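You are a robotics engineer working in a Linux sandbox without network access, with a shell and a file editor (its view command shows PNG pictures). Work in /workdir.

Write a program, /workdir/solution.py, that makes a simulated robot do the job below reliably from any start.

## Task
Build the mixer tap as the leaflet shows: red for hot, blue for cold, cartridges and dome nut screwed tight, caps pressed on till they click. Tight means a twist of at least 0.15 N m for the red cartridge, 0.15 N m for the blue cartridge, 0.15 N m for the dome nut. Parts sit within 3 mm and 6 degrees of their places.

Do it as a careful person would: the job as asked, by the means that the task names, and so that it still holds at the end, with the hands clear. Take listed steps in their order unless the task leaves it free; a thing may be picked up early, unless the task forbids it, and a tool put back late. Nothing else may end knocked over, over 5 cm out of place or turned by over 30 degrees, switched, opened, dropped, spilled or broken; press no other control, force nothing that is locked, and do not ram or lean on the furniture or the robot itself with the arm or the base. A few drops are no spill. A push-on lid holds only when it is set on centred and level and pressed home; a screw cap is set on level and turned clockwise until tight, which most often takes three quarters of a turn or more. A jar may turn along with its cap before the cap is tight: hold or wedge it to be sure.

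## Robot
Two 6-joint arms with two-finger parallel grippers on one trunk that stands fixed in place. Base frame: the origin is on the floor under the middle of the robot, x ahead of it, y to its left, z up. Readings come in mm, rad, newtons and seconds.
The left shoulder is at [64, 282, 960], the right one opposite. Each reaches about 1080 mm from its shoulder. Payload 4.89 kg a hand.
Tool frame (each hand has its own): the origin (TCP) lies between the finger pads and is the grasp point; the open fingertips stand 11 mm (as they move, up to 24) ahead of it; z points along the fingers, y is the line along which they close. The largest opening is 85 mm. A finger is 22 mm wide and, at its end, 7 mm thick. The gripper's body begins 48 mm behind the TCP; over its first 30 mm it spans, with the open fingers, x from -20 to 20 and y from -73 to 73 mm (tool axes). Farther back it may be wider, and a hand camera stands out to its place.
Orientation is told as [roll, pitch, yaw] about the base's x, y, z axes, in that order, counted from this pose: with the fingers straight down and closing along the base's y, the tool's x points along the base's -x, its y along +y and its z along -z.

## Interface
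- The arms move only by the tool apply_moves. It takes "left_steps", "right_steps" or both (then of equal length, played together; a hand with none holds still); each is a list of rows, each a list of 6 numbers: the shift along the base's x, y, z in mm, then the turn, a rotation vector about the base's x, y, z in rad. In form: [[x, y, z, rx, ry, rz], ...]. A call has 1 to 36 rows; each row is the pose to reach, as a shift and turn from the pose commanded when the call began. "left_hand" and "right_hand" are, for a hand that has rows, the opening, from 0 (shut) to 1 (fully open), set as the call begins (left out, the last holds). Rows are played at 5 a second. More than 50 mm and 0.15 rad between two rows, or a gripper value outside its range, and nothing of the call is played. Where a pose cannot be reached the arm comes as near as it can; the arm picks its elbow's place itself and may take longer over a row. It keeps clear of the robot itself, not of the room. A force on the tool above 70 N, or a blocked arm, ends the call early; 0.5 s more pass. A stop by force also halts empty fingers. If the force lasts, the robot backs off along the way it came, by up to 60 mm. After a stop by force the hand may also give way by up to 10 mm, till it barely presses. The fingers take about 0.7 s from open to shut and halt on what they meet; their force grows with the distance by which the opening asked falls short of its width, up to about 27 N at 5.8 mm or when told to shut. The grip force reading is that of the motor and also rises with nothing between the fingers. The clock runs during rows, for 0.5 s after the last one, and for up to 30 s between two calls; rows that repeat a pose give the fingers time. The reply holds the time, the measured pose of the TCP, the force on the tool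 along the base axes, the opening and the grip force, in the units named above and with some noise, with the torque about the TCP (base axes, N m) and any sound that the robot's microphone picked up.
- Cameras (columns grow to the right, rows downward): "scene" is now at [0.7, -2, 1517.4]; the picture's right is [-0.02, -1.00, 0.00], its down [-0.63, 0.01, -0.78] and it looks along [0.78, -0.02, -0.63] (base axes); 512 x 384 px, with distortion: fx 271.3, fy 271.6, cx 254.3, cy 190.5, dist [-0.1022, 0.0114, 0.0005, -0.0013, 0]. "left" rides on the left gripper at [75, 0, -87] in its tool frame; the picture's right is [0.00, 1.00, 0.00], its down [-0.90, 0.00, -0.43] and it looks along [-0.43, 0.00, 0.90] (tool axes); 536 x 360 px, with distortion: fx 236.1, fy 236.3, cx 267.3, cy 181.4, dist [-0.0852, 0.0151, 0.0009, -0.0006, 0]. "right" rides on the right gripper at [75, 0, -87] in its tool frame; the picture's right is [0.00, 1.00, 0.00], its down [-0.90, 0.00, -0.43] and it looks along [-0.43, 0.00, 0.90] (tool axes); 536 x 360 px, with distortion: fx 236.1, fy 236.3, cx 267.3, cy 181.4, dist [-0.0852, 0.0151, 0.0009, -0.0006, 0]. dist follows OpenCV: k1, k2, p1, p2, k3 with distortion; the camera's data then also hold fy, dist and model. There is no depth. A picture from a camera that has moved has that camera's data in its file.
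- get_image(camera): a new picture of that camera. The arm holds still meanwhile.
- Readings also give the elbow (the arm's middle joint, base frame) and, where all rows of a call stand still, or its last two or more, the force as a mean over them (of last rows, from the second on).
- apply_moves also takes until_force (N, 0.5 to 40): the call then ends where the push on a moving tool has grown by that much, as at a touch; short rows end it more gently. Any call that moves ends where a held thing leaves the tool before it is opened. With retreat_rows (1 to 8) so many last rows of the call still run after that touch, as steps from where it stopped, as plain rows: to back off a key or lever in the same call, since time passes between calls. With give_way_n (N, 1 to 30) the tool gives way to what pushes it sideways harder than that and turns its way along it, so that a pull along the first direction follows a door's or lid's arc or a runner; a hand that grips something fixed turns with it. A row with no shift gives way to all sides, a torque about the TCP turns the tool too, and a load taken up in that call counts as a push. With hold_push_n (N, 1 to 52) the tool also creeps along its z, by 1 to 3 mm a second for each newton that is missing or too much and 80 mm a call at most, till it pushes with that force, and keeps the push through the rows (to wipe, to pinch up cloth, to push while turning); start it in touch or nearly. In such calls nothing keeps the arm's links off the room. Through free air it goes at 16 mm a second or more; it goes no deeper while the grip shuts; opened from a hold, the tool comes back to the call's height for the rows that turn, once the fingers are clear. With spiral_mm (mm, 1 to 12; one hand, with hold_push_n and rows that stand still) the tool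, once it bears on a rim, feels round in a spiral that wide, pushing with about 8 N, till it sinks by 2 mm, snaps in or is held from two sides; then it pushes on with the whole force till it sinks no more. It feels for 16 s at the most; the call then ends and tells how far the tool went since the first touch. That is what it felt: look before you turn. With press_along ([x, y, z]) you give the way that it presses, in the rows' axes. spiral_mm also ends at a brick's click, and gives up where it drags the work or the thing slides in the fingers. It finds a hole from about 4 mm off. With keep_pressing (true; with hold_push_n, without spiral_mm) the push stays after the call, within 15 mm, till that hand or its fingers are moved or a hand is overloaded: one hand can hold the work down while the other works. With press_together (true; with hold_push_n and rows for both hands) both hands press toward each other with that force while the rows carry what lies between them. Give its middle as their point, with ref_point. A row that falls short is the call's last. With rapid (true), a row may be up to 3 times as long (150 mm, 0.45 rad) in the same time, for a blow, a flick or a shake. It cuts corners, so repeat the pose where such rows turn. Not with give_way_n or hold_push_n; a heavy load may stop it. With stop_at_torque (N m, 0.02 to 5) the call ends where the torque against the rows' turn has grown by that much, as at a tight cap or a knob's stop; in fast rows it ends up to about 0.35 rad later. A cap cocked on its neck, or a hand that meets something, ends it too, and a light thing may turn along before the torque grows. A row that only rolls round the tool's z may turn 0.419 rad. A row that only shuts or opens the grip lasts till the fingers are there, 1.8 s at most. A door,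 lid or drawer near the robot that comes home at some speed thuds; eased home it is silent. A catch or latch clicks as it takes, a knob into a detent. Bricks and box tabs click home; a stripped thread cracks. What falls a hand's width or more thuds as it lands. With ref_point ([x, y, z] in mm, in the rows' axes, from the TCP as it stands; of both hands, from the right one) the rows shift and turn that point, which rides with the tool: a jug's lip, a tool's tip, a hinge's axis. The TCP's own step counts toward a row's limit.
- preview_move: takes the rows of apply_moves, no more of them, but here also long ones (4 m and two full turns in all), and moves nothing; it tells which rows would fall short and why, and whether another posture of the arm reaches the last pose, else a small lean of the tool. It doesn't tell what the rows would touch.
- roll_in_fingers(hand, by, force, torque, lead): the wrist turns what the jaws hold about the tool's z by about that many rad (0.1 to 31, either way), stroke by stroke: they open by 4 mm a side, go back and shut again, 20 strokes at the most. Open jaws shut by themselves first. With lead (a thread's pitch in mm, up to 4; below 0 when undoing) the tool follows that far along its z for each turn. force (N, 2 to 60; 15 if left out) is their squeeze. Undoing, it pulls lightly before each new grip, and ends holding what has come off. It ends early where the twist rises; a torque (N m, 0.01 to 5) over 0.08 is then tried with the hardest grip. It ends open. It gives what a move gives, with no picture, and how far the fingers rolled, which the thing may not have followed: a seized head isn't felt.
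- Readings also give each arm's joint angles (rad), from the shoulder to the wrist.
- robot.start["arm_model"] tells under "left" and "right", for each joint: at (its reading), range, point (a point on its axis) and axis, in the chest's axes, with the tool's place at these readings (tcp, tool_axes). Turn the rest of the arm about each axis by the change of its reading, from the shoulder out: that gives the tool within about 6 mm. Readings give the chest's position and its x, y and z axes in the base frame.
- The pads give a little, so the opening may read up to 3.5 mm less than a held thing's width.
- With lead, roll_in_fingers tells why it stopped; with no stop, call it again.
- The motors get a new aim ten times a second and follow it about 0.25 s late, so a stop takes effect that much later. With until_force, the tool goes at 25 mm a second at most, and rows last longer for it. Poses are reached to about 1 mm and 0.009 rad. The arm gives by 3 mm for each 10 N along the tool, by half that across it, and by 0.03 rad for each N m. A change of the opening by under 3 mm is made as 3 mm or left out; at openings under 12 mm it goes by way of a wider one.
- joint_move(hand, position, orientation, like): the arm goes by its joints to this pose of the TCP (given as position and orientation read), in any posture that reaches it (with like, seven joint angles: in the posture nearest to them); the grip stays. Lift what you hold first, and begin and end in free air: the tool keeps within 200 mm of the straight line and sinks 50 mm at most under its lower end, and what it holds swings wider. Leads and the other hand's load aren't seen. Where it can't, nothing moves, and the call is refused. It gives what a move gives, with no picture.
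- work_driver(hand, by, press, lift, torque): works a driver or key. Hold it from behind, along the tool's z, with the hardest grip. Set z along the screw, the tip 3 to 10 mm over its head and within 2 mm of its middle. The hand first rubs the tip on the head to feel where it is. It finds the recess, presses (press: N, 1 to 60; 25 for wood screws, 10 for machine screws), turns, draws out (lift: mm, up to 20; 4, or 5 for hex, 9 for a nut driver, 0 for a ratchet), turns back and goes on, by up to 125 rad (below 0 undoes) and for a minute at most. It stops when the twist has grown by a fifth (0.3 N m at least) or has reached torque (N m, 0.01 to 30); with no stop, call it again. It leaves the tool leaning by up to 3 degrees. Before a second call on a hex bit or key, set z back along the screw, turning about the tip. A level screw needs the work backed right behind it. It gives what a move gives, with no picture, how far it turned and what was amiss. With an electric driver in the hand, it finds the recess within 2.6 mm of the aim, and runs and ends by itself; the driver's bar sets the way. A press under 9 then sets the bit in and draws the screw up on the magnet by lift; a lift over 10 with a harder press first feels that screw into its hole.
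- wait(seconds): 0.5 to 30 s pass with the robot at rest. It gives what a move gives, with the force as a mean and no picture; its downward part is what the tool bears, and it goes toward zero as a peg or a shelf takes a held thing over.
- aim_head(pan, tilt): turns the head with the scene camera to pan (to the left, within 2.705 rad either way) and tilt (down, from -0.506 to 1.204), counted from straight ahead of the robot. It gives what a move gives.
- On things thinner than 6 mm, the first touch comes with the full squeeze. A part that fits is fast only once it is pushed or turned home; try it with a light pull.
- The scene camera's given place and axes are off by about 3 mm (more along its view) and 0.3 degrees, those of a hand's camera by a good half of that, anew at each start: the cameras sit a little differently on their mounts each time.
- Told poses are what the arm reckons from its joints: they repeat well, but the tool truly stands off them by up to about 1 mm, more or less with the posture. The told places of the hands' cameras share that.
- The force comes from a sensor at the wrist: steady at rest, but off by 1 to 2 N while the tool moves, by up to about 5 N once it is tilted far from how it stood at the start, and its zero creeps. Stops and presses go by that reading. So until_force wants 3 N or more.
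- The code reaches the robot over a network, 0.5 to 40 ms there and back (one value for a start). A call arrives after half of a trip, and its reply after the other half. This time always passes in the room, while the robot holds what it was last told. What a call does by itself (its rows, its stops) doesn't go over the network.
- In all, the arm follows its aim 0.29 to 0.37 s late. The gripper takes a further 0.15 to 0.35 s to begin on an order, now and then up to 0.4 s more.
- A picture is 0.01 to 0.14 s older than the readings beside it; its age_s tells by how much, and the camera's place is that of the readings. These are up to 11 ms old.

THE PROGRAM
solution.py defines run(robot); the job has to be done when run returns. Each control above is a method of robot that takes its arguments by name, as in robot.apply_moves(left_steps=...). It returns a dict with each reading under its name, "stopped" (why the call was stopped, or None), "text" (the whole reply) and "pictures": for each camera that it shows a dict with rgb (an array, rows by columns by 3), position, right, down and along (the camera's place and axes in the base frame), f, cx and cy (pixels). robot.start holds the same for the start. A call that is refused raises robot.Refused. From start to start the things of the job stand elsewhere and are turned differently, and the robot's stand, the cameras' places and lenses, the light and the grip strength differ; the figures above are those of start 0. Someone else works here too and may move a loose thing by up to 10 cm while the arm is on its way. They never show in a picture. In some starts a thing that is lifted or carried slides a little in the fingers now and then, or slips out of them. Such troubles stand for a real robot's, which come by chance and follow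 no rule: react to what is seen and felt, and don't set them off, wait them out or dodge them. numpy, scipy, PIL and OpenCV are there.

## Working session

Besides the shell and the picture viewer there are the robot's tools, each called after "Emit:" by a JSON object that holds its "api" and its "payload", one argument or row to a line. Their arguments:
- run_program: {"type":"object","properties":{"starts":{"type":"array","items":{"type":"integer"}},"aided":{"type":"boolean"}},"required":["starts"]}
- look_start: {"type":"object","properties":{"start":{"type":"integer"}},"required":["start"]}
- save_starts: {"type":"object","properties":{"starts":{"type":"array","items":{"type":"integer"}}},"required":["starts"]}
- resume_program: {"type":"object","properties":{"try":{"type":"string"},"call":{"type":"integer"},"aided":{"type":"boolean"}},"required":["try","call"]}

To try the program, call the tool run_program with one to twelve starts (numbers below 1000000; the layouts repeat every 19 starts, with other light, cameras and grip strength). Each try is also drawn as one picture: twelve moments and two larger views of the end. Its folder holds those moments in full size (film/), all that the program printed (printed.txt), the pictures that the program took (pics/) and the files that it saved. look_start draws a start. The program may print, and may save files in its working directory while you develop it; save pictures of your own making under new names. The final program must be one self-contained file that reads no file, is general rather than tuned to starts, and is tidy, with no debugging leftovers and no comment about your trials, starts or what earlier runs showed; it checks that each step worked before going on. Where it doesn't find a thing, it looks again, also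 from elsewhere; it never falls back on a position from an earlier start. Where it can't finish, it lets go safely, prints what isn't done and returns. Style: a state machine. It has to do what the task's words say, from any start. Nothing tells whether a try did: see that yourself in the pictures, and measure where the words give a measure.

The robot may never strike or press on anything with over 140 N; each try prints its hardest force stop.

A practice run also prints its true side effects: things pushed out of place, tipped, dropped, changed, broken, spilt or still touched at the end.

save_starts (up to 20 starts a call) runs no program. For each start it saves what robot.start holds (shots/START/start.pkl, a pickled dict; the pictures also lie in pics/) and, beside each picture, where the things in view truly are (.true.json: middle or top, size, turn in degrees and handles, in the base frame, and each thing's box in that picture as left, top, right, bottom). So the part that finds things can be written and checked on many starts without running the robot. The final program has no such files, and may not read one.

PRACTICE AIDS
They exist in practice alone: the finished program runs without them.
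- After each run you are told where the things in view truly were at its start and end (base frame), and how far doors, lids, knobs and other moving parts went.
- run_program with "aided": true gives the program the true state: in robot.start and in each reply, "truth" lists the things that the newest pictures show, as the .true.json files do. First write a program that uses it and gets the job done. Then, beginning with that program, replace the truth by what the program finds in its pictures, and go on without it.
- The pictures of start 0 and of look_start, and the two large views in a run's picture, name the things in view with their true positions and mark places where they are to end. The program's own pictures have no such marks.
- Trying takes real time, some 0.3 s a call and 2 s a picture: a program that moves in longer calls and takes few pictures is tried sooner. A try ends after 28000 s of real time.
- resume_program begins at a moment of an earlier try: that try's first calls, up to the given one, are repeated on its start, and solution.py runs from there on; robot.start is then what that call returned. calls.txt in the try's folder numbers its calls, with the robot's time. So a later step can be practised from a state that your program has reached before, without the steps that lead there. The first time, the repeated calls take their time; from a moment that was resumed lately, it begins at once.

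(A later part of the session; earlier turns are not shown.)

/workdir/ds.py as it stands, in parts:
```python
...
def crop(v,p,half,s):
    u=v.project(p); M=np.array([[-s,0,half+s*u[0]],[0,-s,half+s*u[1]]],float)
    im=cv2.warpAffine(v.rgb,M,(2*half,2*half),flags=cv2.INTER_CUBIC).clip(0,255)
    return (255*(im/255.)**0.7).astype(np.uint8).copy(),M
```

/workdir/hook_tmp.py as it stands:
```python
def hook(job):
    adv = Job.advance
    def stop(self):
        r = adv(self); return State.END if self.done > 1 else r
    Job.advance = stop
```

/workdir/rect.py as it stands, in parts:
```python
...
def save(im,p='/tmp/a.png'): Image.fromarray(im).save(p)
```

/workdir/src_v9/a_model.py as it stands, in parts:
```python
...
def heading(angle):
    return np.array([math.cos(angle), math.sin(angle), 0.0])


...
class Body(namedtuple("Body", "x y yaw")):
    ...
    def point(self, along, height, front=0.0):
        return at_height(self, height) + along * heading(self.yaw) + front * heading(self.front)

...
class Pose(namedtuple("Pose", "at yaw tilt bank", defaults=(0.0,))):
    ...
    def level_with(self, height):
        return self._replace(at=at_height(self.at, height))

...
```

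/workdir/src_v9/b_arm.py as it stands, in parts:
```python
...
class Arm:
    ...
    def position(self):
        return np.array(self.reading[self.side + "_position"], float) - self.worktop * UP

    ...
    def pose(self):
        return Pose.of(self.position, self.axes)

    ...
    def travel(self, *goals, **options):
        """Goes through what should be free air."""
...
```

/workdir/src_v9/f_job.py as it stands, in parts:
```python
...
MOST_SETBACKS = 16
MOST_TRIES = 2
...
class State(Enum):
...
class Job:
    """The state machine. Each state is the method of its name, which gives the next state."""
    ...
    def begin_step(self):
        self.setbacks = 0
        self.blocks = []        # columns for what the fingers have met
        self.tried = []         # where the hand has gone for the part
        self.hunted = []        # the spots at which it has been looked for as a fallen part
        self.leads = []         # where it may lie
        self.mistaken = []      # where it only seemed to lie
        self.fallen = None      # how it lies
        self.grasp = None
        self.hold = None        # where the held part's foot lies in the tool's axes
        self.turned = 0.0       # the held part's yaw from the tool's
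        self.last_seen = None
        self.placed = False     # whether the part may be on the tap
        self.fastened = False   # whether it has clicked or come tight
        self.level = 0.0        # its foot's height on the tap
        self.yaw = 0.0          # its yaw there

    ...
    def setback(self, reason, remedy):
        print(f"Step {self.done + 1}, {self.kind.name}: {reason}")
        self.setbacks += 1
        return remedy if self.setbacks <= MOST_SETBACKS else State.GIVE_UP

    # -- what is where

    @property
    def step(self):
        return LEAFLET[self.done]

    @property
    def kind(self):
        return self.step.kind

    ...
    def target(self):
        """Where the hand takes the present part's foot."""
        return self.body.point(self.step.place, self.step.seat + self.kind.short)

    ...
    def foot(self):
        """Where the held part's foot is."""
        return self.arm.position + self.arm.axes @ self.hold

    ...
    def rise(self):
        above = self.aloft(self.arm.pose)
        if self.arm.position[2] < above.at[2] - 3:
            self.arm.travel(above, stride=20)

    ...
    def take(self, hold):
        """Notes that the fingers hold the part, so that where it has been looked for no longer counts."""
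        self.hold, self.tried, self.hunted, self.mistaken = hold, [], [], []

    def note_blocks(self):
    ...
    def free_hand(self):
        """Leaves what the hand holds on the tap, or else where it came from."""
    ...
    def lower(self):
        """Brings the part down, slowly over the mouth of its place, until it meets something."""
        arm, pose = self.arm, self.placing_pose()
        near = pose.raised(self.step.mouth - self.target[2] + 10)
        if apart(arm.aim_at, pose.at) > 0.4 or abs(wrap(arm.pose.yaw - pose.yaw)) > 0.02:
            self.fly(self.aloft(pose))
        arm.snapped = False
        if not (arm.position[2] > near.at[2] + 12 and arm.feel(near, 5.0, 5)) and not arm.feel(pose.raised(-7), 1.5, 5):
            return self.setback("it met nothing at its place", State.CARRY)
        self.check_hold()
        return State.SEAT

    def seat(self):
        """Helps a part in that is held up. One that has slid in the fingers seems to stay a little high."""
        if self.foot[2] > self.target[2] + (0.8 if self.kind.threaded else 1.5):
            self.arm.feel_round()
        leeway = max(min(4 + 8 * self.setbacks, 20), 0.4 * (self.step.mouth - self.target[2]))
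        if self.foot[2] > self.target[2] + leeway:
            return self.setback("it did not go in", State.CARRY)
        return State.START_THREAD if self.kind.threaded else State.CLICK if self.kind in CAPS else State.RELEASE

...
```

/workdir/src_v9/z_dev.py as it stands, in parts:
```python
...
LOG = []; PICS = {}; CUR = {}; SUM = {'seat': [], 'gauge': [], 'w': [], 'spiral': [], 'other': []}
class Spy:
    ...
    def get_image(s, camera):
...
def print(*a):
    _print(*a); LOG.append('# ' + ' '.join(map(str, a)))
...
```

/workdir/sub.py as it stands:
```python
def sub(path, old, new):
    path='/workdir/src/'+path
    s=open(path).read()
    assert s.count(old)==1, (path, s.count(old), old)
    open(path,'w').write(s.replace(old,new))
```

Emit:
{"api": "run_program", "payload": {
  "starts": [140,141,142,143,144,145,146,147,148,149]
}}

```text
start 140: the program ran to its end; ended at 1231 s after 534 calls; force stops 0; side effects: none; picture: runs/048_start140/film.png
truly, at the start (base frame, mm): mixer body middle [656.0, -205.0, 912.0], turned 2.0 degrees; rubber seal middle [625.0, -345.0, 868.0], turned 180.0 degrees; chrome cover middle [645.0, 170.0, 878.0], turned -180.0 degrees; tap handle middle [735.0, 170.0, 875.0], turned -180.0 degrees; glide ring middle [685.0, -350.0, 874.0], turned -180.0 degrees; rubber seal middle [625.0, -400.0, 868.0], turned 180.0 degrees; chrome cover middle [645.0, 10.0, 878.0], turned -180.0 degrees; tap handle middle [735.0, 10.0, 875.0], turned -180.0 degrees; glide ring middle [685.0, -420.0, 874.0], turned -180.0 degrees; swivel spout middle [745.0, -449.0, 899.0], turned 180.0 degrees; red cartridge middle [735.0, 90.0, 897.0], turned 180.0 degrees; red handle cap middle [625.0, -515.0, 870.0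], turned -180.0 degrees; blue cartridge middle [645.0, 90.0, 897.0], turned 180.0 degrees; blue handle cap middle [625.0, -460.0, 870.0], turned 180.0 degrees; dome nut middle [685.0, -490.0, 875.0], turned -180.0 degrees; kitchen scale tare button middle [614.0, 275.0, 879.0], slid to -0.0 (shut 0.0, open 2.0)
truly, at the end (base frame, mm): mixer body middle [656.0, -205.0, 912.0], turned 2.0 degrees; chrome cover middle [729.0, -167.0, 924.0], turned 149.0 degrees; tap handle middle [730.0, -167.0, 949.0], turned 137.0 degrees; glide ring middle [654.0, -169.0, 909.0], turned -157.0 degrees; chrome cover middle [580.0, -171.0, 924.0], turned 160.0 degrees; tap handle middle [580.0, -172.0, 949.0], turned 136.0 degrees; glide ring middle [655.0, -170.0, 950.0], turned -91.0 degrees; swivel spout middle [657.0, -236.0, 944.0], turned 2.0 degrees; red cartridge middle [580.0, -172.0, 936.0], turned 167.0 degrees; red handle cap middle [580.0, -172.0, 967.0], turned -152.0 degrees; blue cartridge middle [730.0, -167.0, 936.0], turned 167.0 degrees; blue handle cap middle [730.0, -167.0, 967.0], turned -154.0 degrees; dome nut middle [655.0, -170.0, 964.0], turned -156.0 degrees; potato middle [660.0, 540.0, 886.0], turned -180.0 degrees; teal tray middle [690.0, -430.0, 881.0], turned -90.0 degrees; kitchen scale middle [700.0, 330.0, 869.0], turned -90.0 degrees
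truly, parts that move: kitchen scale tare button slides from 0 (shut) to 2 (open) mm: -0 at the start, -0 to -0 on the way, -0 at the end; top drawer slides from 0 (shut) to 515 (open) mm: -0 at the start, -0 to -0 on the way, -0 at the end
Step 7, tap handle: it stood 8 degrees askew
Step 8, tap handle: it stood 7 degrees askew
The tap is built.

start 141: the program ran to its end; ended at 1154 s after 501 calls; force stops 0; side effects: none; picture: runs/048_start141/film.png
truly, at the start (base frame, mm): mixer body middle [657.0, 3.0, 912.0], turned -2.0 degrees; rubber seal middle [619.0, -169.0, 868.0], turned 179.0 degrees; chrome cover middle [632.0, 351.0, 878.0], turned -179.0 degrees; tap handle middle [722.0, 352.0, 875.0], turned -179.0 degrees; glide ring middle [679.0, -175.0, 874.0], turned 179.0 degrees; rubber seal middle [618.0, -224.0, 868.0], turned 179.0 degrees; chrome cover middle [635.0, 191.0, 878.0], turned -179.0 degrees; tap handle middle [725.0, 192.0, 875.0], turned -179.0 degrees; glide ring middle [678.0, -245.0, 874.0], turned 179.0 degrees; swivel spout middle [738.0, -275.0, 899.0], turned 179.0 degrees; red cartridge middle [724.0, 272.0, 897.0], turned -179.0 degrees; red handle cap middle [617.0, -339.0, 870.0], turned 179.0 degrees; blue cartridge middle [634.0, 271.0, 897.0], turned -179.0 degrees; blue handle cap middle [618.0, -284.0, 870.0], turned 179.0 degrees; dome nut middle [677.0, -315.0, 875.0], turned 179.0 degrees; kitchen scale tare button middle [614.0, 475.0, 879.0], slid to -0.0 (shut 0.0, open 2.0)
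truly, at the end (base frame, mm): mixer body middle [657.0, 2.0, 912.0], turned -2.0 degrees; chrome cover middle [733.0, 34.0, 924.0], turned 150.0 degrees; tap handle middle [583.0, 40.0, 949.0], turned 178.0 degrees; glide ring middle [658.0, 37.0, 950.0], turned 117.0 degrees; chrome cover middle [583.0, 40.0, 924.0], turned 170.0 degrees; tap handle middle [733.0, 34.0, 949.0], turned -180.0 degrees; glide ring middle [658.0, 38.0, 909.0], turned -153.0 degrees; swivel spout middle [655.0, -29.0, 944.0], turned -3.0 degrees; red handle cap middle [583.0, 40.0, 967.0], turned -136.0 degrees; blue handle cap middle [733.0, 35.0, 967.0], turned -160.0 degrees; dome nut middle [658.0, 37.0, 964.0], turned -143.0 degrees; kitchen scale middle [700.0, 530.0, 869.0], turned -90.0 degrees; green tray middle [679.0, 272.0, 866.0], turned -89.0 degrees; teal tray middle [683.0, -255.0, 881.0], turned -91.0 degrees; potato middle [660.0, 740.0, 886.0], turned 180.0 degrees
truly, parts that move: kitchen scale tare button slides from 0 (shut) to 2 (open) mm: -0 at the start, -0 to -0 on the way, -0 at the end
The tap is built.

start 142: the program ran to its end; ended at 1180 s after 500 calls; force stops 0; side effects: none; picture: runs/048_start142/film.png
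truly, at the start (base frame, mm): mixer body middle [707.0, 18.0, 912.0], turned -88.0 degrees; rubber seal middle [624.0, -148.0, 868.0], turned 179.0 degrees; chrome cover middle [633.0, 366.0, 878.0], turned 179.0 degrees; tap handle middle [723.0, 365.0, 875.0], turned 179.0 degrees; glide ring middle [684.0, -154.0, 874.0], turned 179.0 degrees; rubber seal middle [623.0, -203.0, 868.0], turned 179.0 degrees; chrome cover middle [632.0, 206.0, 878.0], turned 179.0 degrees; tap handle middle [722.0, 205.0, 875.0], turned 179.0 degrees; glide ring middle [683.0, -224.0, 874.0], turned 179.0 degrees; swivel spout middle [743.0, -253.0, 899.0], turned 179.0 degrees; red cartridge middle [723.0, 285.0, 897.0], turned 179.0 degrees; red handle cap middle [622.0, -318.0, 870.0], turned 179.0 degrees; blue cartridge middle [633.0, 286.0, 897.0], turned 179.0 degrees; blue handle cap middle [622.0, -263.0, 870.0], turned 179.0 degrees; dome nut middle [682.0, -293.0, 875.0], turned 179.0 degrees; green tray middle [678.0, 285.0, 866.0], turned -91.0 degrees
truly, at the end (base frame, mm): mixer body middle [707.0, 18.0, 912.0], turned -88.0 degrees; chrome cover middle [740.0, 93.0, 924.0], turned 139.0 degrees; tap handle middle [740.0, 94.0, 949.0], turned -178.0 degrees; glide ring middle [743.0, 19.0, 909.0], turned 140.0 degrees; chrome cover middle [745.0, -57.0, 924.0], turned 160.0 degrees; tap handle middle [744.0, -57.0, 949.0], turned 137.0 degrees; glide ring middle [742.0, 19.0, 950.0], turned -171.0 degrees; swivel spout middle [676.0, 18.0, 944.0], turned -89.0 degrees; red handle cap middle [740.0, 94.0, 967.0], turned -151.0 degrees; blue handle cap middle [744.0, -56.0, 967.0], turned -161.0 degrees; dome nut middle [742.0, 19.0, 964.0], turned -157.0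 degrees; green tray middle [678.0, 285.0, 866.0], turned -91.0 degrees; kitchen scale middle [700.0, 530.0, 869.0], turned -90.0 degrees; teal tray middle [688.0, -234.0, 881.0], turned -91.0 degrees
truly, parts that move: kitchen scale tare button slides from 0 (shut) to 2 (open) mm: -0 at the start, -0 to -0 on the way, -0 at the end
The tap is built.

start 143: the program ran to its end; ended at 1167 s after 505 calls; force stops 0; side effects: none; picture: runs/048_start143/film.png
truly, at the start (base frame, mm): mixer body middle [743.0, -14.0, 912.0], turned -88.0 degrees; rubber seal middle [675.0, -195.0, 868.0], turned 180.0 degrees; chrome cover middle [695.0, 320.0, 878.0], turned -180.0 degrees; tap handle middle [785.0, 320.0, 875.0], turned -180.0 degrees; glide ring middle [735.0, -200.0, 874.0], turned -180.0 degrees; rubber seal middle [675.0, -250.0, 868.0], turned 180.0 degrees; chrome cover middle [695.0, 160.0, 878.0], turned -180.0 degrees; tap handle middle [785.0, 160.0, 875.0], turned -180.0 degrees; glide ring middle [735.0, -270.0, 874.0], turned -180.0 degrees; swivel spout middle [795.0, -299.0, 899.0], turned 180.0 degrees; red cartridge middle [785.0, 240.0, 897.0], turned 180.0 degrees; red handle cap middle [675.0, -365.0, 870.0], turned -180.0 degrees; blue cartridge middle [695.0, 240.0, 897.0], turned 180.0 degrees; dome nut middle [735.0, -340.0, 875.0], turned -180.0 degrees; kitchen scale tare button middle [664.0, 425.0, 879.0], slid to -0.0 (shut 0.0, open 2.0); kitchen scale middle [750.0, 480.0, 869.0], turned -90.0 degrees
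truly, at the end (base frame, mm): mixer body middle [743.0, -14.0, 912.0], turned -88.0 degrees; chrome cover middle [776.0, 61.0, 924.0], turned 150.0 degrees; tap handle middle [780.0, -88.0, 949.0], turned 137.0 degrees; glide ring middle [778.0, -12.0, 909.0], turned -141.0 degrees; chrome cover middle [780.0, -89.0, 924.0], turned 180.0 degrees; tap handle middle [776.0, 63.0, 949.0], turned -178.0 degrees; glide ring middle [778.0, -13.0, 950.0], turned -170.0 degrees; swivel spout middle [711.0, -14.0, 944.0], turned -89.0 degrees; red handle cap middle [776.0, 62.0, 967.0], turned -148.0 degrees; blue cartridge middle [780.0, -88.0, 936.0], turned -174.0 degrees; blue handle cap middle [780.0, -88.0, 967.0], turned -170.0 degrees; dome nut middle [778.0, -13.0, 964.0], turned -153.0 degrees; kitchen scale middle [750.0, 480.0, 869.0], turned -90.0 degrees; teal tray middle [740.0, -280.0, 881.0], turned -90.0 degrees; green tray middle [740.0, 240.0, 866.0], turned -90.0 degrees; potato middle [710.0, 690.0, 886.0], turned -180.0 degrees
truly, parts that move: kitchen scale tare button slides from 0 (shut) to 2 (open) mm: -0 at the start, -0 to -0 on the way, -0 at the end; kettle switch turns from 0 (shut) to 14 (open) degrees: 0 at the start, 0 to 0 on the way, 0 at the end; top drawer slides from 0 (shut) to 515 (open) mm: -0 at the start, -0 to -0 on the way, -0 at the end
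The tap is built.

start 144: the program ran to its end; ended at 1120 s after 490 calls; force stops 0; side effects: none; picture: runs/048_start144/film.png
truly, at the start (base frame, mm): mixer body middle [666.0, -15.0, 912.0], turned -84.0 degrees; rubber seal middle [612.0, -228.0, 868.0], turned 180.0 degrees; chrome cover middle [645.0, 320.0, 878.0], turned 180.0 degrees; tap handle middle [735.0, 320.0, 875.0], turned 180.0 degrees; glide ring middle [672.0, -234.0, 874.0], turned 180.0 degrees; rubber seal middle [612.0, -283.0, 868.0], turned 180.0 degrees; chrome cover middle [645.0, 160.0, 878.0], turned 180.0 degrees; tap handle middle [735.0, 160.0, 875.0], turned 180.0 degrees; glide ring middle [672.0, -304.0, 874.0], turned 180.0 degrees; swivel spout middle [731.0, -333.0, 899.0], turned 180.0 degrees; red cartridge middle [735.0, 240.0, 897.0], turned 180.0 degrees; red handle cap middle [611.0, -398.0, 870.0], turned 180.0 degrees; blue cartridge middle [645.0, 240.0, 897.0], turned 180.0 degrees; blue handle cap middle [611.0, -343.0, 870.0], turned 180.0 degrees; dome nut middle [671.0, -374.0, 875.0], turned 180.0 degrees; kitchen scale tare button middle [614.0, 425.0, 879.0], slid to -0.0 (shut 0.0, open 2.0)
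truly, at the end (base frame, mm): mixer body middle [666.0, -15.0, 912.0], turned -84.0 degrees; chrome cover middle [694.0, 63.0, 924.0], turned 160.0 degrees; tap handle middle [709.0, -87.0, 949.0], turned 140.0 degrees; glide ring middle [702.0, -12.0, 909.0], turned -131.0 degrees; chrome cover middle [708.0, -86.0, 924.0], turned 160.0 degrees; tap handle middle [694.0, 62.0, 949.0], turned 140.0 degrees; glide ring middle [701.0, -12.0, 950.0], turned -160.0 degrees; swivel spout middle [635.0, -18.0, 944.0], turned -84.0 degrees; red cartridge middle [694.0, 63.0, 936.0], turned -165.0 degrees; red handle cap middle [694.0, 63.0, 967.0], turned -139.0 degrees; blue cartridge middle [708.0, -87.0, 936.0], turned -173.0 degrees; blue handle cap middle [708.0, -87.0, 967.0], turned -147.0 degrees; dome nut middle [701.0, -12.0, 964.0], turned -144.0 degrees; kitchen scale middle [700.0, 480.0, 869.0], turned -90.0 degrees; teal tray middle [676.0, -314.0, 881.0], turned -90.0 degrees; green tray middle [690.0, 240.0, 866.0], turned -90.0 degrees
truly, parts that move: kitchen scale tare button slides from 0 (shut) to 2 (open) mm: -0 at the start, -0 to -0 on the way, -0 at the end
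The tap is built.

start 145: the program ran to its end; ended at 1387 s after 618 calls; force stops 0; side effects: none; picture: runs/048_start145/film.png
truly, at the start (base frame, mm): mixer body middle [720.0, -66.0, 912.0], turned -93.0 degrees; rubber seal middle [675.0, -245.0, 868.0], turned 180.0 degrees; chrome cover middle [695.0, 270.0, 878.0], turned -180.0 degrees; tap handle middle [785.0, 270.0, 875.0], turned -180.0 degrees; glide ring middle [735.0, -250.0, 874.0], turned -180.0 degrees; rubber seal middle [675.0, -300.0, 868.0], turned 180.0 degrees; chrome cover middle [695.0, 110.0, 878.0], turned -180.0 degrees; tap handle middle [785.0, 110.0, 875.0], turned -180.0 degrees; glide ring middle [735.0, -320.0, 874.0], turned -180.0 degrees; swivel spout middle [795.0, -349.0, 899.0], turned 180.0 degrees; red cartridge middle [785.0, 190.0, 897.0], turned 180.0 degrees; red handle cap middle [675.0, -415.0, 870.0], turned -180.0 degrees; blue cartridge middle [695.0, 190.0, 897.0], turned 180.0 degrees; blue handle cap middle [675.0, -360.0, 870.0], turned 180.0 degrees; dome nut middle [735.0, -390.0, 875.0], turned -180.0 degrees; green tray middle [740.0, 190.0, 866.0], turned -90.0 degrees
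truly, at the end (base frame, mm): mixer body middle [720.0, -66.0, 912.0], turned -93.0 degrees; chrome cover middle [751.0, -143.0, 924.0], turned 140.0 degrees; tap handle middle [759.0, 6.0, 949.0], turned 177.0 degrees; glide ring middle [735.0, -250.0, 874.0], turned 180.0 degrees; chrome cover middle [758.0, 7.0, 924.0], turned -180.0 degrees; tap handle middle [750.0, -143.0, 949.0], turned 129.0 degrees; glide ring middle [754.0, -68.0, 908.0], turned -115.0 degrees; swivel spout middle [795.0, -349.0, 899.0], turned 180.0 degrees; red handle cap middle [759.0, 6.0, 967.0], turned -114.0 degrees; blue cartridge middle [750.0, -143.0, 936.0], turned 166.0 degrees; blue handle cap middle [750.0, -143.0, 967.0], turned -156.0 degrees; dome nut middle [735.0, -390.0, 875.0], turned 180.0 degrees; kitchen scale tare button middle [664.0, 375.0, 879.0], slid to -0.0 (shut 0.0, open 2.0); kitchen scale middle [750.0, 430.0, 869.0], turned -90.0 degrees; teal tray middle [740.0, -330.0, 881.0], turned -90.0 degrees; potato middle [710.0, 640.0, 886.0], turned -180.0 degrees
truly, parts that move: kitchen scale tare button slides from 0 (shut) to 2 (open) mm: -0 at the start, -0 to -0 on the way, -0 at the end; top drawer slides from 0 (shut) to 515 (open) mm: -0 at the start, -0 to -0 on the way, -0 at the end
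Step 2, rubber seal: it slipped out of the fingers
Step 9, red handle cap: the fingers did not get it
Step 9, red handle cap: it is not where it was
Step 9, red handle cap: no hand can take it
Step 9, red handle cap: it is found out of its place
Step 11, glide ring: it did not go in
Step 11, glide ring: it did not go in
Step 11, glide ring: it did not go in
Step 11, glide ring: it did not go in
Step 11, glide ring: it did not go in
Step 11, glide ring: it did not go in
Step 11, glide ring: it did not go in
Step 11, glide ring: it did not go in
Step 11, glide ring: it did not go in
Step 11, glide ring: it did not go in
Step 11, glide ring: it did not go in
Step 11, glide ring: it did not go in
Step 11, glide ring: it did not go in
Step 11, glide ring: it did not go in
Step 11, glide ring: it did not go in
Step 11, glide ring: it did not go in
Step 11, glide ring: it did not go in
Not done: glide ring, swivel spout, glide ring, dome nut

start 146: the program ran to its end; ended at 1319 s after 558 calls; force stops 0; side effects: none; picture: runs/048_start146/film.png
truly, at the start (base frame, mm): mixer body middle [812.0, -28.0, 912.0], turned -93.0 degrees; rubber seal middle [725.0, -195.0, 868.0], turned 180.0 degrees; chrome cover middle [732.0, 307.0, 878.0], turned 180.0 degrees; tap handle middle [822.0, 307.0, 875.0], turned 180.0 degrees; glide ring middle [785.0, -200.0, 874.0], turned -180.0 degrees; rubber seal middle [725.0, -250.0, 868.0], turned 180.0 degrees; chrome cover middle [731.0, 147.0, 878.0], turned 180.0 degrees; tap handle middle [821.0, 147.0, 875.0], turned 180.0 degrees; glide ring middle [785.0, -270.0, 874.0], turned -180.0 degrees; swivel spout middle [845.0, -299.0, 899.0], turned 180.0 degrees; red cartridge middle [822.0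, 227.0, 897.0], turned 180.0 degrees; red handle cap middle [725.0, -365.0, 870.0], turned -180.0 degrees; blue cartridge middle [732.0, 227.0, 897.0], turned 180.0 degrees; blue handle cap middle [725.0, -310.0, 870.0], turned 180.0 degrees; dome nut middle [785.0, -340.0, 875.0], turned -180.0 degrees; kitchen scale tare button middle [714.0, 425.0, 879.0], slid to -0.0 (shut 0.0, open 2.0)
truly, at the end (base frame, mm): mixer body middle [812.0, -28.0, 912.0], turned -93.0 degrees; chrome cover middle [851.0, 44.0, 924.0], turned 150.0 degrees; tap handle middle [851.0, 45.0, 949.0], turned 177.0 degrees; glide ring middle [847.0, -31.0, 950.0], turned 178.0 degrees; chrome cover middle [842.0, -106.0, 924.0], turned 174.0 degrees; tap handle middle [843.0, -106.0, 949.0], turned 132.0 degrees; glide ring middle [847.0, -30.0, 909.0], turned -130.0 degrees; swivel spout middle [780.0, -26.0, 944.0], turned -94.0 degrees; red cartridge middle [851.0, 45.0, 936.0], turned -162.0 degrees; red handle cap middle [851.0, 45.0, 967.0], turned -146.0 degrees; blue handle cap middle [843.0, -105.0, 967.0], turned -170.0 degrees; dome nut middle [847.0, -30.0, 964.0], turned -160.0 degrees; kitchen scale middle [800.0, 480.0, 869.0], turned -90.0 degrees
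truly, parts that move: kitchen scale tare button slides from 0 (shut) to 2 (open) mm: -0 at the start, -0 to -0 on the way, -0 at the end
Step 8, tap handle: it stood 11 degrees askew
The tap is built.

start 147: the program ran to its end; ended at 1222 s after 535 calls; force stops 0; side effects: none; picture: runs/048_start147/film.png
truly, at the start (base frame, mm): mixer body middle [799.0, 34.0, 912.0], turned -92.0 degrees; rubber seal middle [725.0, -138.0, 868.0], turned 180.0 degrees; chrome cover middle [745.0, 370.0, 878.0], turned 180.0 degrees; tap handle middle [835.0, 370.0, 875.0], turned 180.0 degrees; glide ring middle [785.0, -143.0, 874.0], turned 180.0 degrees; rubber seal middle [724.0, -193.0, 868.0], turned 180.0 degrees; chrome cover middle [745.0, 210.0, 878.0], turned 180.0 degrees; tap handle middle [835.0, 210.0, 875.0], turned 180.0 degrees; glide ring middle [784.0, -213.0, 874.0], turned 180.0 degrees; swivel spout middle [844.0, -243.0, 899.0], turned 180.0 degrees; red cartridge middle [835.0, 290.0, 897.0], turned 180.0 degrees; blue cartridge middle [745.0, 290.0, 897.0], turned 180.0 degrees; blue handle cap middle [724.0, -253.0, 870.0], turned 180.0 degrees; dome nut middle [784.0, -283.0, 875.0], turned 180.0 degrees; kitchen scale tare button middle [714.0, 475.0, 879.0], slid to -0.0 (shut 0.0, open 2.0); teal tray middle [789.0, -223.0, 881.0], turned -90.0 degrees
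truly, at the end (base frame, mm): mixer body middle [799.0, 35.0, 912.0], turned -92.0 degrees; chrome cover middle [836.0, 109.0, 924.0], turned 137.0 degrees; tap handle middle [837.0, 108.0, 949.0], turned 178.0 degrees; glide ring middle [834.0, 33.0, 950.0], turned -170.0 degrees; chrome cover middle [831.0, -41.0, 924.0], turned 170.0 degrees; tap handle middle [831.0, -42.0, 949.0], turned 180.0 degrees; glide ring middle [834.0, 33.0, 909.0], turned -134.0 degrees; swivel spout middle [767.0, 36.0, 944.0], turned -92.0 degrees; red handle cap middle [836.0, 108.0, 967.0], turned -151.0 degrees; blue handle cap middle [831.0, -42.0, 967.0], turned -161.0 degrees; dome nut middle [834.0, 33.0, 964.0], turned -161.0 degrees; kitchen scale middle [800.0, 530.0, 869.0], turned -90.0 degrees; green tray middle [790.0, 290.0, 866.0], turned -90.0 degrees
truly, parts that move: kitchen scale tare button slides from 0 (shut) to 2 (open) mm: -0 at the start, -0 to -0 on the way, -0 at the end; kettle switch turns from 0 (shut) to 14 (open) degrees: 0 at the start, 0 to 0 on the way, 0 at the end; top drawer slides from 0 (shut) to 515 (open) mm: -0 at the start, -0 to -0 on the way, -0 at the end
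Step 14, dome nut: it is not there on a closer look
The tap is built.

start 148: the program ran to its end; ended at 1172 s after 517 calls; force stops 0; side effects: none; picture: runs/048_start148/film.png
truly, at the start (base frame, mm): mixer body middle [734.0, -41.0, 912.0], turned 175.0 degrees; rubber seal middle [672.0, -220.0, 868.0], turned 179.0 degrees; chrome cover middle [682.0, 312.0, 878.0], turned -180.0 degrees; tap handle middle [772.0, 312.0, 875.0], turned -180.0 degrees; glide ring middle [732.0, -226.0, 874.0], turned 179.0 degrees; rubber seal middle [671.0, -275.0, 868.0], turned 179.0 degrees; chrome cover middle [682.0, 152.0, 878.0], turned -180.0 degrees; tap handle middle [772.0, 152.0, 875.0], turned -180.0 degrees; glide ring middle [731.0, -296.0, 874.0], turned 179.0 degrees; swivel spout middle [791.0, -326.0, 899.0], turned 179.0 degrees; red cartridge middle [772.0, 232.0, 897.0], turned -180.0 degrees; red handle cap middle [670.0, -390.0, 870.0], turned 179.0 degrees; blue cartridge middle [682.0, 232.0, 897.0], turned -180.0 degrees; blue handle cap middle [671.0, -335.0, 870.0], turned 179.0 degrees; dome nut middle [730.0, -366.0, 875.0], turned 179.0 degrees; green tray middle [727.0, 232.0, 866.0], turned -90.0 degrees
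truly, at the end (base frame, mm): mixer body middle [734.0, -42.0, 912.0], turned 175.0 degrees; chrome cover middle [656.0, -72.0, 924.0], turned 150.0 degrees; tap handle middle [806.0, -83.0, 949.0], turned 174.0 degrees; glide ring middle [731.0, -77.0, 909.0], turned -161.0 degrees; chrome cover middle [807.0, -83.0, 924.0], turned 160.0 degrees; tap handle middle [657.0, -71.0, 949.0], turned 131.0 degrees; glide ring middle [731.0, -76.0, 950.0], turned -111.0 degrees; swivel spout middle [737.0, -10.0, 944.0], turned 175.0 degrees; red cartridge middle [806.0, -83.0, 936.0], turned 126.0 degrees; red handle cap middle [806.0, -83.0, 967.0], turned -159.0 degrees; blue cartridge middle [656.0, -71.0, 936.0], turned -173.0 degrees; blue handle cap middle [656.0, -71.0, 967.0], turned -161.0 degrees; dome nut middle [731.0, -77.0, 964.0], turned -145.0 degrees; kitchen scale middle [750.0, 480.0, 869.0], turned -90.0 degrees; teal tray middle [736.0, -306.0, 881.0], turned -91.0 degrees; green tray middle [727.0, 232.0, 866.0], turned -90.0 degrees
truly, parts that move: kitchen scale tare button slides from 0 (shut) to 2 (open) mm: -0 at the start, -0 to -0 on the way, -0 at the end; top drawer slides from 0 (shut) to 515 (open) mm: -0 at the start, -0 to -0 on the way, -0 at the end
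The tap is built.

start 149: the program ran to its end; ended at 1203 s after 521 calls; force stops 0; side effects: none; picture: runs/048_start149/film.png
truly, at the start (base frame, mm): mixer body middle [784.0, -61.0, 912.0], turned -93.0 degrees; rubber seal middle [725.0, -275.0, 868.0], turned 179.0 degrees; chrome cover middle [744.0, 277.0, 878.0], turned 177.0 degrees; tap handle middle [834.0, 272.0, 875.0], turned 177.0 degrees; glide ring middle [785.0, -281.0, 874.0], turned 179.0 degrees; rubber seal middle [723.0, -330.0, 868.0], turned 179.0 degrees; chrome cover middle [736.0, 117.0, 878.0], turned 177.0 degrees; tap handle middle [826.0, 112.0, 875.0], turned 177.0 degrees; glide ring middle [783.0, -351.0, 874.0], turned 179.0 degrees; swivel spout middle [842.0, -382.0, 899.0], turned 179.0 degrees; red cartridge middle [830.0, 192.0, 897.0], turned 177.0 degrees; red handle cap middle [721.0, -445.0, 870.0], turned 179.0 degrees; blue cartridge middle [740.0, 197.0, 897.0], turned 177.0 degrees; blue handle cap middle [722.0, -390.0, 870.0], turned 179.0 degrees; dome nut middle [781.0, -421.0, 875.0], turned 179.0 degrees; kitchen scale tare button middle [714.0, 375.0, 879.0], slid to -0.0 (shut 0.0, open 2.0)
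truly, at the end (base frame, mm): mixer body middle [784.0, -61.0, 912.0], turned -93.0 degrees; chrome cover middle [822.0, 13.0, 924.0], turned 147.0 degrees; tap handle middle [823.0, 13.0, 949.0], turned 178.0 degrees; glide ring middle [819.0, -62.0, 909.0], turned -112.0 degrees; chrome cover middle [816.0, -138.0, 924.0], turned 177.0 degrees; tap handle middle [815.0, -138.0, 949.0], turned 135.0 degrees; swivel spout middle [752.0, -59.0, 944.0], turned -93.0 degrees; red cartridge middle [822.0, 12.0, 936.0], turned -164.0 degrees; red handle cap middle [822.0, 12.0, 967.0], turned -148.0 degrees; dome nut middle [819.0, -63.0, 964.0], turned -146.0 degrees; kitchen scale tare button middle [714.0, 375.0, 879.0], slid to -0.0 (shut 0.0, open 2.0); teal tray middle [788.0, -362.0, 881.0], turned -91.0 degrees; kitchen scale middle [800.0, 430.0, 869.0], turned -90.0 degrees; potato middle [760.0, 640.0, 886.0], turned 180.0 degrees
truly, parts that move: kitchen scale tare button slides from 0 (shut) to 2 (open) mm: -0 at the start, -0 to -0 on the way, -0 at the end; kettle switch turns from 0 (shut) to 14 (open) degrees: 0 at the start, 0 to 0 on the way, 0 at the end; kettle lid turns from 0 (shut) to 82 (open) degrees: -0 at the start, -0 to -0 on the way, -0 at the end; top drawer slides from 0 (shut) to 515 (open) mm: -0 at the start, -0 to -0 on the way, -0 at the end
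Step 3, red cartridge: it did not go in
Step 3, red cartridge: it did not go in
The tap is built.
```

```bash
cd /workdir; python3 - <<'EOF'
import glob
from PIL import Image
import numpy as np
def im(f): return (255*(np.array(Image.open(f).convert('RGB'))/255)**0.75).astype(np.uint8)
fs=sorted(glob.glob('runs/048_start145/pics/*.png'), key=lambda f:int(f.split('/')[-1].split('_')[0]))
print([f.split('/')[-1] for f in fs[-40:]])
pick=fs[-22:-16]
Image.fromarray(np.vstack([np.hstack([im(f) for f in pick[i:i+3]]) for i in (0,3)])).save('/tmp/v.png')
EOF
sed -n 478,520p runs/048_start145/calls.txt | tr '\n' ';'
```

```text
['434_right.png', '438_right.png', '442_right.png', '446_right.png', '464_right.png', '468_right.png', '472_right.png', '477_right.png', '481_right.png', '485_right.png', '488_right.png', '490_right.png', '493_right.png', '501_right.png', '510_right.png', '516_right.png', '518_right.png', '521_right.png', '528_right.png', '537_right.png', '543_right.png', '545_right.png', '548_right.png', '555_right.png', '563_right.png', '570_right.png', '577_right.png', '585_right.png', '592_right.png', '599_right.png', '607_right.png', '614_right.png', '621_right.png', '628_right.png', '636_right.png', '643_right.png', '650_right.png', '658_right.png', '665_right.png', '673_right.png']
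478 1019.1 s apply_moves;479 1020.3 s apply_moves;480 1021.5 s apply_moves;481 1022.5 s apply_moves;482 1022.5 s get_image;483 1024.2 s apply_moves;484 1025.6 s apply_moves;485 1028.9 s apply_moves;486 1030.1 s apply_moves;487 1032.2 s apply_moves;488 1032.2 s get_image;489 1034.5 s apply_moves;490 1034.5 s get_image;491 1037.3 s apply_moves;492 1042.9 s apply_moves;493 1043.0 s get_image;494 1044.2 s apply_moves;495 1045.8 s apply_moves;496 1047.8 s apply_moves;497 1049.4 s apply_moves;498 1051.7 s apply_moves;499 1054.1 s apply_moves;500 1054.1 s get_image;501 1056.0 s apply_moves;502 1061.4 s apply_moves;503 1067.8 s apply_moves;504 1069.4 s apply_moves;505 1070.4 s apply_moves;506 1071.5 s apply_moves;507 1071.5 s get_image;508 1073.3 s apply_moves;509 1079.3 s apply_moves;510 1087.1 s apply_moves;511 1088.7 s apply_moves;512 1089.7 s apply_moves;513 1090.7 s apply_moves;514 1090.7 s get_image;515 1092.6 s apply_moves;516 1098.6 s apply_moves;517 1107.9 s apply_moves;518 1109.5 s apply_moves;519 1110.5 s apply_moves;520 1111.5 s apply_moves;
```

View /tmp/v.png

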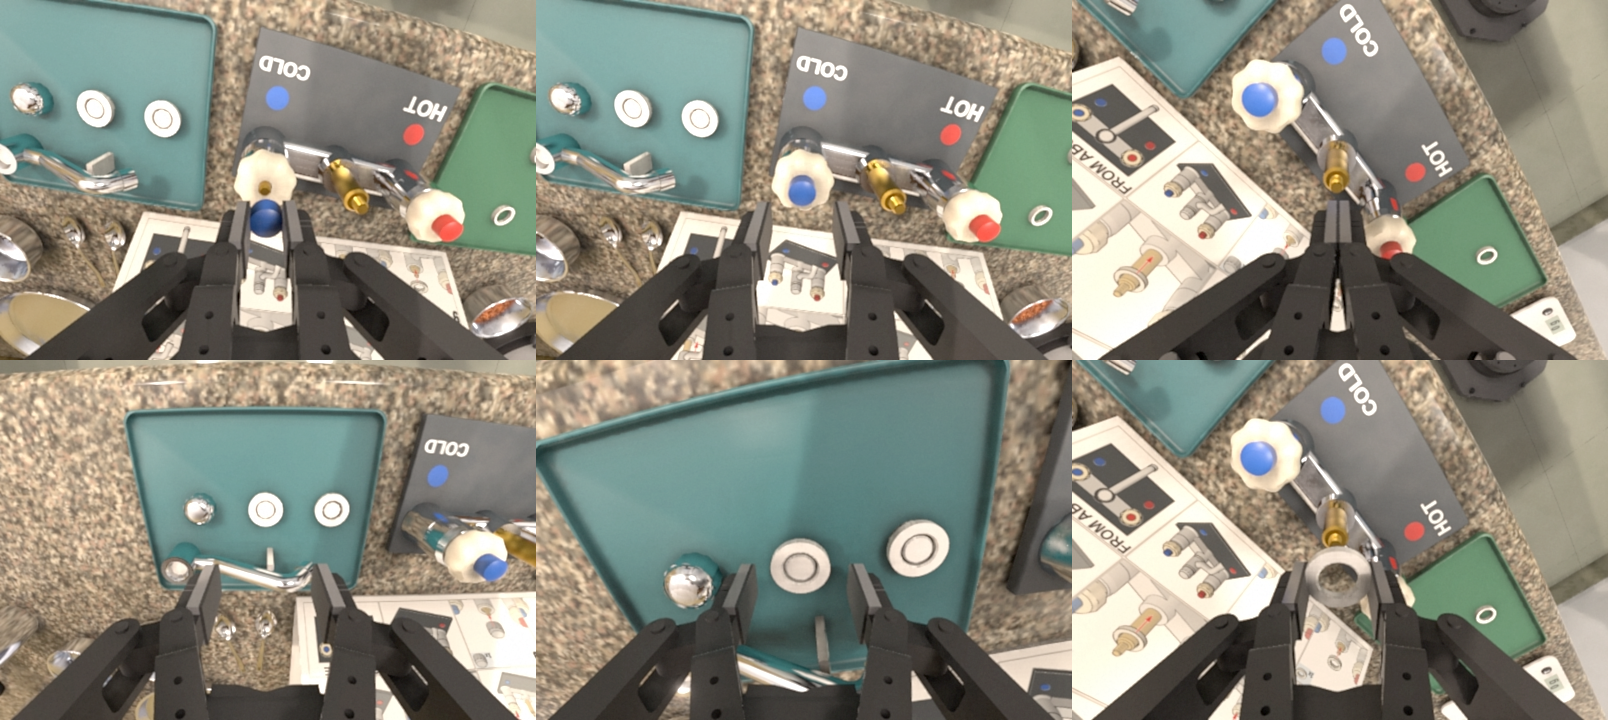

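```bash
cd /workdir; python3 - <<'EOF'
import glob
from PIL import Image
import numpy as np
def im(f): return np.array(Image.open(f).convert('RGB').crop((187,140,347,270)).resize((400,325), Image.LANCZOS))
def fs(r): return sorted(glob.glob(f'runs/{r}/pics/*.png'), key=lambda f:int(f.split('/')[-1].split('_')[0]))
a=fs('048_start145'); b=fs('042_start126')
pick=[a[-17],a[-16],a[-10],a[-1]]+[b[-24],b[-23],b[-22],b[-12]]
Image.fromarray(np.vstack([np.hstack([im(f) for f in pick[i:i+4]]) for i in (0,4)])).save('/tmp/v.png')
EOF
cat > solution.py <<'EOF'
import numpy as np
def run(robot):
    def show(tag, r):
        print(tag, r['right_position'], r['right_orientation'], 'w', r['right_grip_width'], r['right_ft_force'], r['right_wrist_torque'], (r['stopped'] or '')[:50], [l[:160] for l in r['text'].split('\n') if 'touch' in l]); return r
    def truth():
        print([(t['name'], t['centre'], t['tilt']) for t in robot.get_image(camera='right')['truth'] if t['name'] in ('glide ring', 'mixer body')])
    show('start', robot.start); truth()
    show('spiral', robot.apply_moves(right_steps=[[0] * 6] * 4, hold_push_n=10, spiral_mm=4, press_along=[0, 0, -1])); truth()
EOF
```

```text
(no output)
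```

View /tmp/v.png

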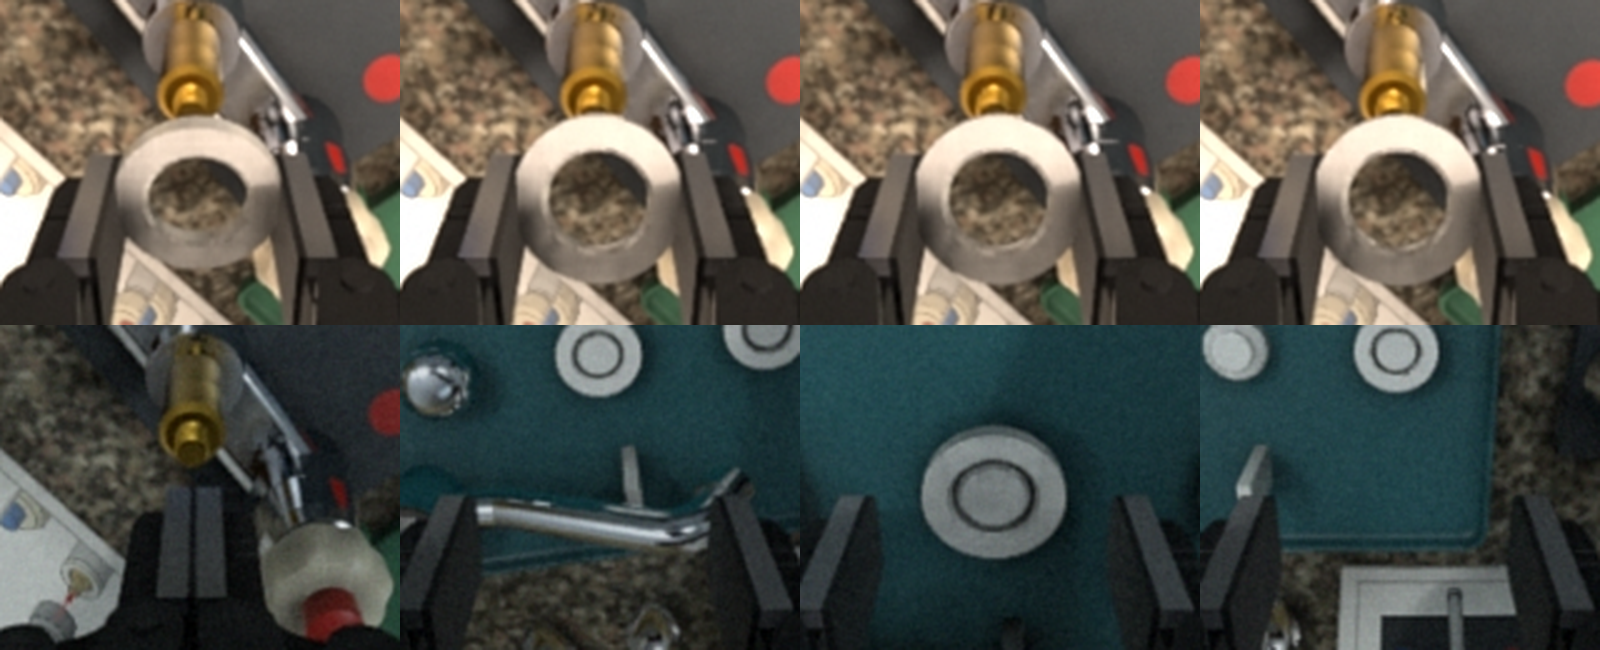

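Emit:
{"api": "resume_program", "payload": {
  "try": "048_start145",
  "call": 502,
  "aided": true
}}

```text
start 145: the program ran to its end; ended at 1068 s after 3 calls; force stops 0; side effects: mixer ring1 is still touched; picture: runs/049_start145/film.png
truly, at the start (base frame, mm): mixer body middle [720.0, -66.0, 912.0], turned -93.0 degrees; rubber seal middle [675.0, -245.0, 868.0], turned 180.0 degrees; chrome cover middle [695.0, 270.0, 878.0], turned -180.0 degrees; tap handle middle [785.0, 270.0, 875.0], turned -180.0 degrees; glide ring middle [735.0, -250.0, 874.0], turned -180.0 degrees; rubber seal middle [675.0, -300.0, 868.0], turned 180.0 degrees; chrome cover middle [695.0, 110.0, 878.0], turned -180.0 degrees; tap handle middle [785.0, 110.0, 875.0], turned -180.0 degrees; glide ring middle [735.0, -320.0, 874.0], turned -180.0 degrees; swivel spout middle [795.0, -349.0, 899.0], turned 180.0 degrees; red cartridge middle [785.0, 190.0, 897.0], turned 180.0 degrees; red handle cap middle [675.0, -415.0, 870.0], turned -180.0 degrees; blue cartridge middle [695.0, 190.0, 897.0], turned 180.0 degrees; blue handle cap middle [675.0, -360.0, 870.0], turned 180.0 degrees; dome nut middle [735.0, -390.0, 875.0], turned -180.0 degrees; green tray middle [740.0, 190.0, 866.0], turned -90.0 degrees
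truly, at the end (base frame, mm): mixer body middle [720.0, -66.0, 912.0], turned -93.0 degrees; rubber seal middle [750.0, -142.0, 898.0], turned -170.0 degrees; chrome cover middle [751.0, -143.0, 924.0], turned 140.0 degrees; tap handle middle [759.0, 6.0, 949.0], turned 177.0 degrees; glide ring middle [735.0, -250.0, 874.0], turned 180.0 degrees; rubber seal middle [759.0, 8.0, 898.0], turned -159.0 degrees; chrome cover middle [759.0, 7.0, 924.0], turned -180.0 degrees; tap handle middle [750.0, -143.0, 949.0], turned 129.0 degrees; glide ring middle [754.0, -69.0, 948.0], turned -115.0 degrees; swivel spout middle [795.0, -349.0, 899.0], turned 180.0 degrees; red cartridge middle [759.0, 6.0, 936.0], turned -164.0 degrees; red handle cap middle [759.0, 6.0, 967.0], turned -114.0 degrees; blue cartridge middle [750.0, -143.0, 936.0], turned 166.0 degrees; blue handle cap middle [750.0, -143.0, 967.0], turned -156.0 degrees; dome nut middle [735.0, -390.0, 875.0], turned 180.0 degrees; mixer tap leaflet middle [955.0, -70.0, 993.0], turned -90.0 degrees
truly, parts that move: kitchen scale tare button slides from 0 (shut) to 2 (open) mm: -0 at the start, -0 to -0 on the way, -0 at the end
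start [753.9, -68.3, 966.3] [0.005, -0.002, 0.869] w 34.1 [0.5, 0.3, 0.9] [-0.01, 0.07, 0.02] stopped in row 25 (right hand): the force on the t []
[('mixer body', [720.0, -66.0, 912.0], 0), ('glide ring', [735.0, -250.0, 874.0], 0), ('glide ring', [751.0, -71.0, 954.0], 8)]
spiral [757.4, -66.0, 959.6] [-0.004, -0.017, 0.871] w 33.5 [1.1, 0.5, 0.4] [-0.01, 0.09, 0.01] stopped in row 4 (right hand): it sank and bears a ['the right tool went since the first touch: [3.4, 2.6, -6.1]']
[('mixer body', [720.0, -66.0, 912.0], 0), ('glide ring', [735.0, -250.0, 874.0], 0), ('glide ring', [754.0, -69.0, 948.0], 20)]
```

```bash
cd /workdir; python3 - <<'EOF'
from sub import sub
sub('f_job.py', '''        self.turned = 0.0       # the held part's yaw from the tool's
''', '''        self.turned = 0.0       # the held part's yaw from the tool's
        self.misses = 0         # how often this grip has failed to bring it home
''')
sub('f_job.py', '''        return remedy if self.setbacks <= MOST_SETBACKS else State.GIVE_UP
''', '''        return remedy if self.setbacks <= MOST_SETBACKS else State.GIVE_UP

    def miss(self, reason):
        """Has a part that missed its place brought again, or put back if the same grip keeps missing."""
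        self.misses += 1
        self.rise()
        return self.setback(reason, State.CARRY if self.misses <= MOST_TRIES else State.RECOVER)
''')
sub('f_job.py', '''        self.hold, self.tried, self.hunted, self.mistaken = hold, [], [], []
''', '''        self.hold, self.misses, self.tried, self.hunted, self.mistaken = hold, 0, [], [], []
''')
sub('f_job.py', '''            return self.setback("it met nothing at its place", State.CARRY)
''', '''            return self.miss("it met nothing at its place")
''')
sub('f_job.py', '''        """Helps a part in that is held up. One that has slid in the fingers seems to stay a little high."""
''', '''        """Helps a part in that is held up. One that has slid in the fingers seems to stay a little high.

        One that keeps jamming part of the way down its post is let go there, so that it can right itself.
        """
''')
sub('f_job.py', '''        if self.foot[2] > self.target[2] + leeway:
            return self.setback("it did not go in", State.CARRY)
''', '''        jammed = self.misses == MOST_TRIES and self.foot[2] < self.step.mouth - 8
        if self.foot[2] > self.target[2] + leeway and not jammed:
            return self.miss("it did not go in")
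''')
EOF
cat > hook_off.py <<'EOF'
def hook(job):
    """the real job, in which parts sit off-centre in the fingers at their first grip"""
    import random
    rnd = random.Random(SEED + int(abs(job.robot.start['left_position'][0] * 1000 + job.robot.start['right_position'][1] * 77)))
    PLAN = {s: rnd.choice((-1, 1)) * rnd.uniform(*SIZE) for s in (STEPS(rnd) if callable(STEPS) else STEPS)}
    grip0, advance0 = Job.grip, Job.advance
    def grip(self):
        d = PLAN.pop(self.done, None)
        if d is None: return grip0(self)
        g = self.grasp; shift = d * heading(g.pose.yaw); print(f"   OFF {self.kind.name} {d:.1f}")
        self.grasp = g._replace(part=replace(g.part, foot=g.part.foot + shift), pose=g.pose._replace(at=g.pose.at + shift))
        self.arm.travel(self.grasp.pose.level_with(self.arm.position[2]))
        try: return grip0(self)
        finally: self.grasp = g
    def skip(self):
        print('   FAILED', self.kind.name)
        self.free_hand(); self.rise(); self.placed = False
        if self.done == 13: return State.FINISH
        self.done += 1; self.begin_step()
        return State.CHOOSE
    def advance(self):
        if self.setbacks:
            self.robot.get_image(camera=self.arm.side)
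            T = [t for t in self.robot.truth or [] if t['name'] == self.kind.name]; seat = self.body.point(self.step.place, self.step.seat + self.kind.height / 2 + 860)
            t = min(T, key=lambda t: math.dist(t['centre'], seat), default=None)
            print('   DONE', self.kind.name, self.setbacks, t and ((t['centre'] - seat).round().tolist(), t['tilt']))
        return advance0(self)
    Job.grip, Job.give_up, Job.advance = grip, skip, advance
    global print
    print = lambda *a: LOG.append('# ' + ' '.join(map(str, a)))
EOF
(echo "SEED=1; STEPS=range(14); SIZE=(3.5,6.5)"; cat hook_off.py) > hook_tmp.py; ./build.sh dev 0 hook_tmp.py
```

```text
(no output)
```

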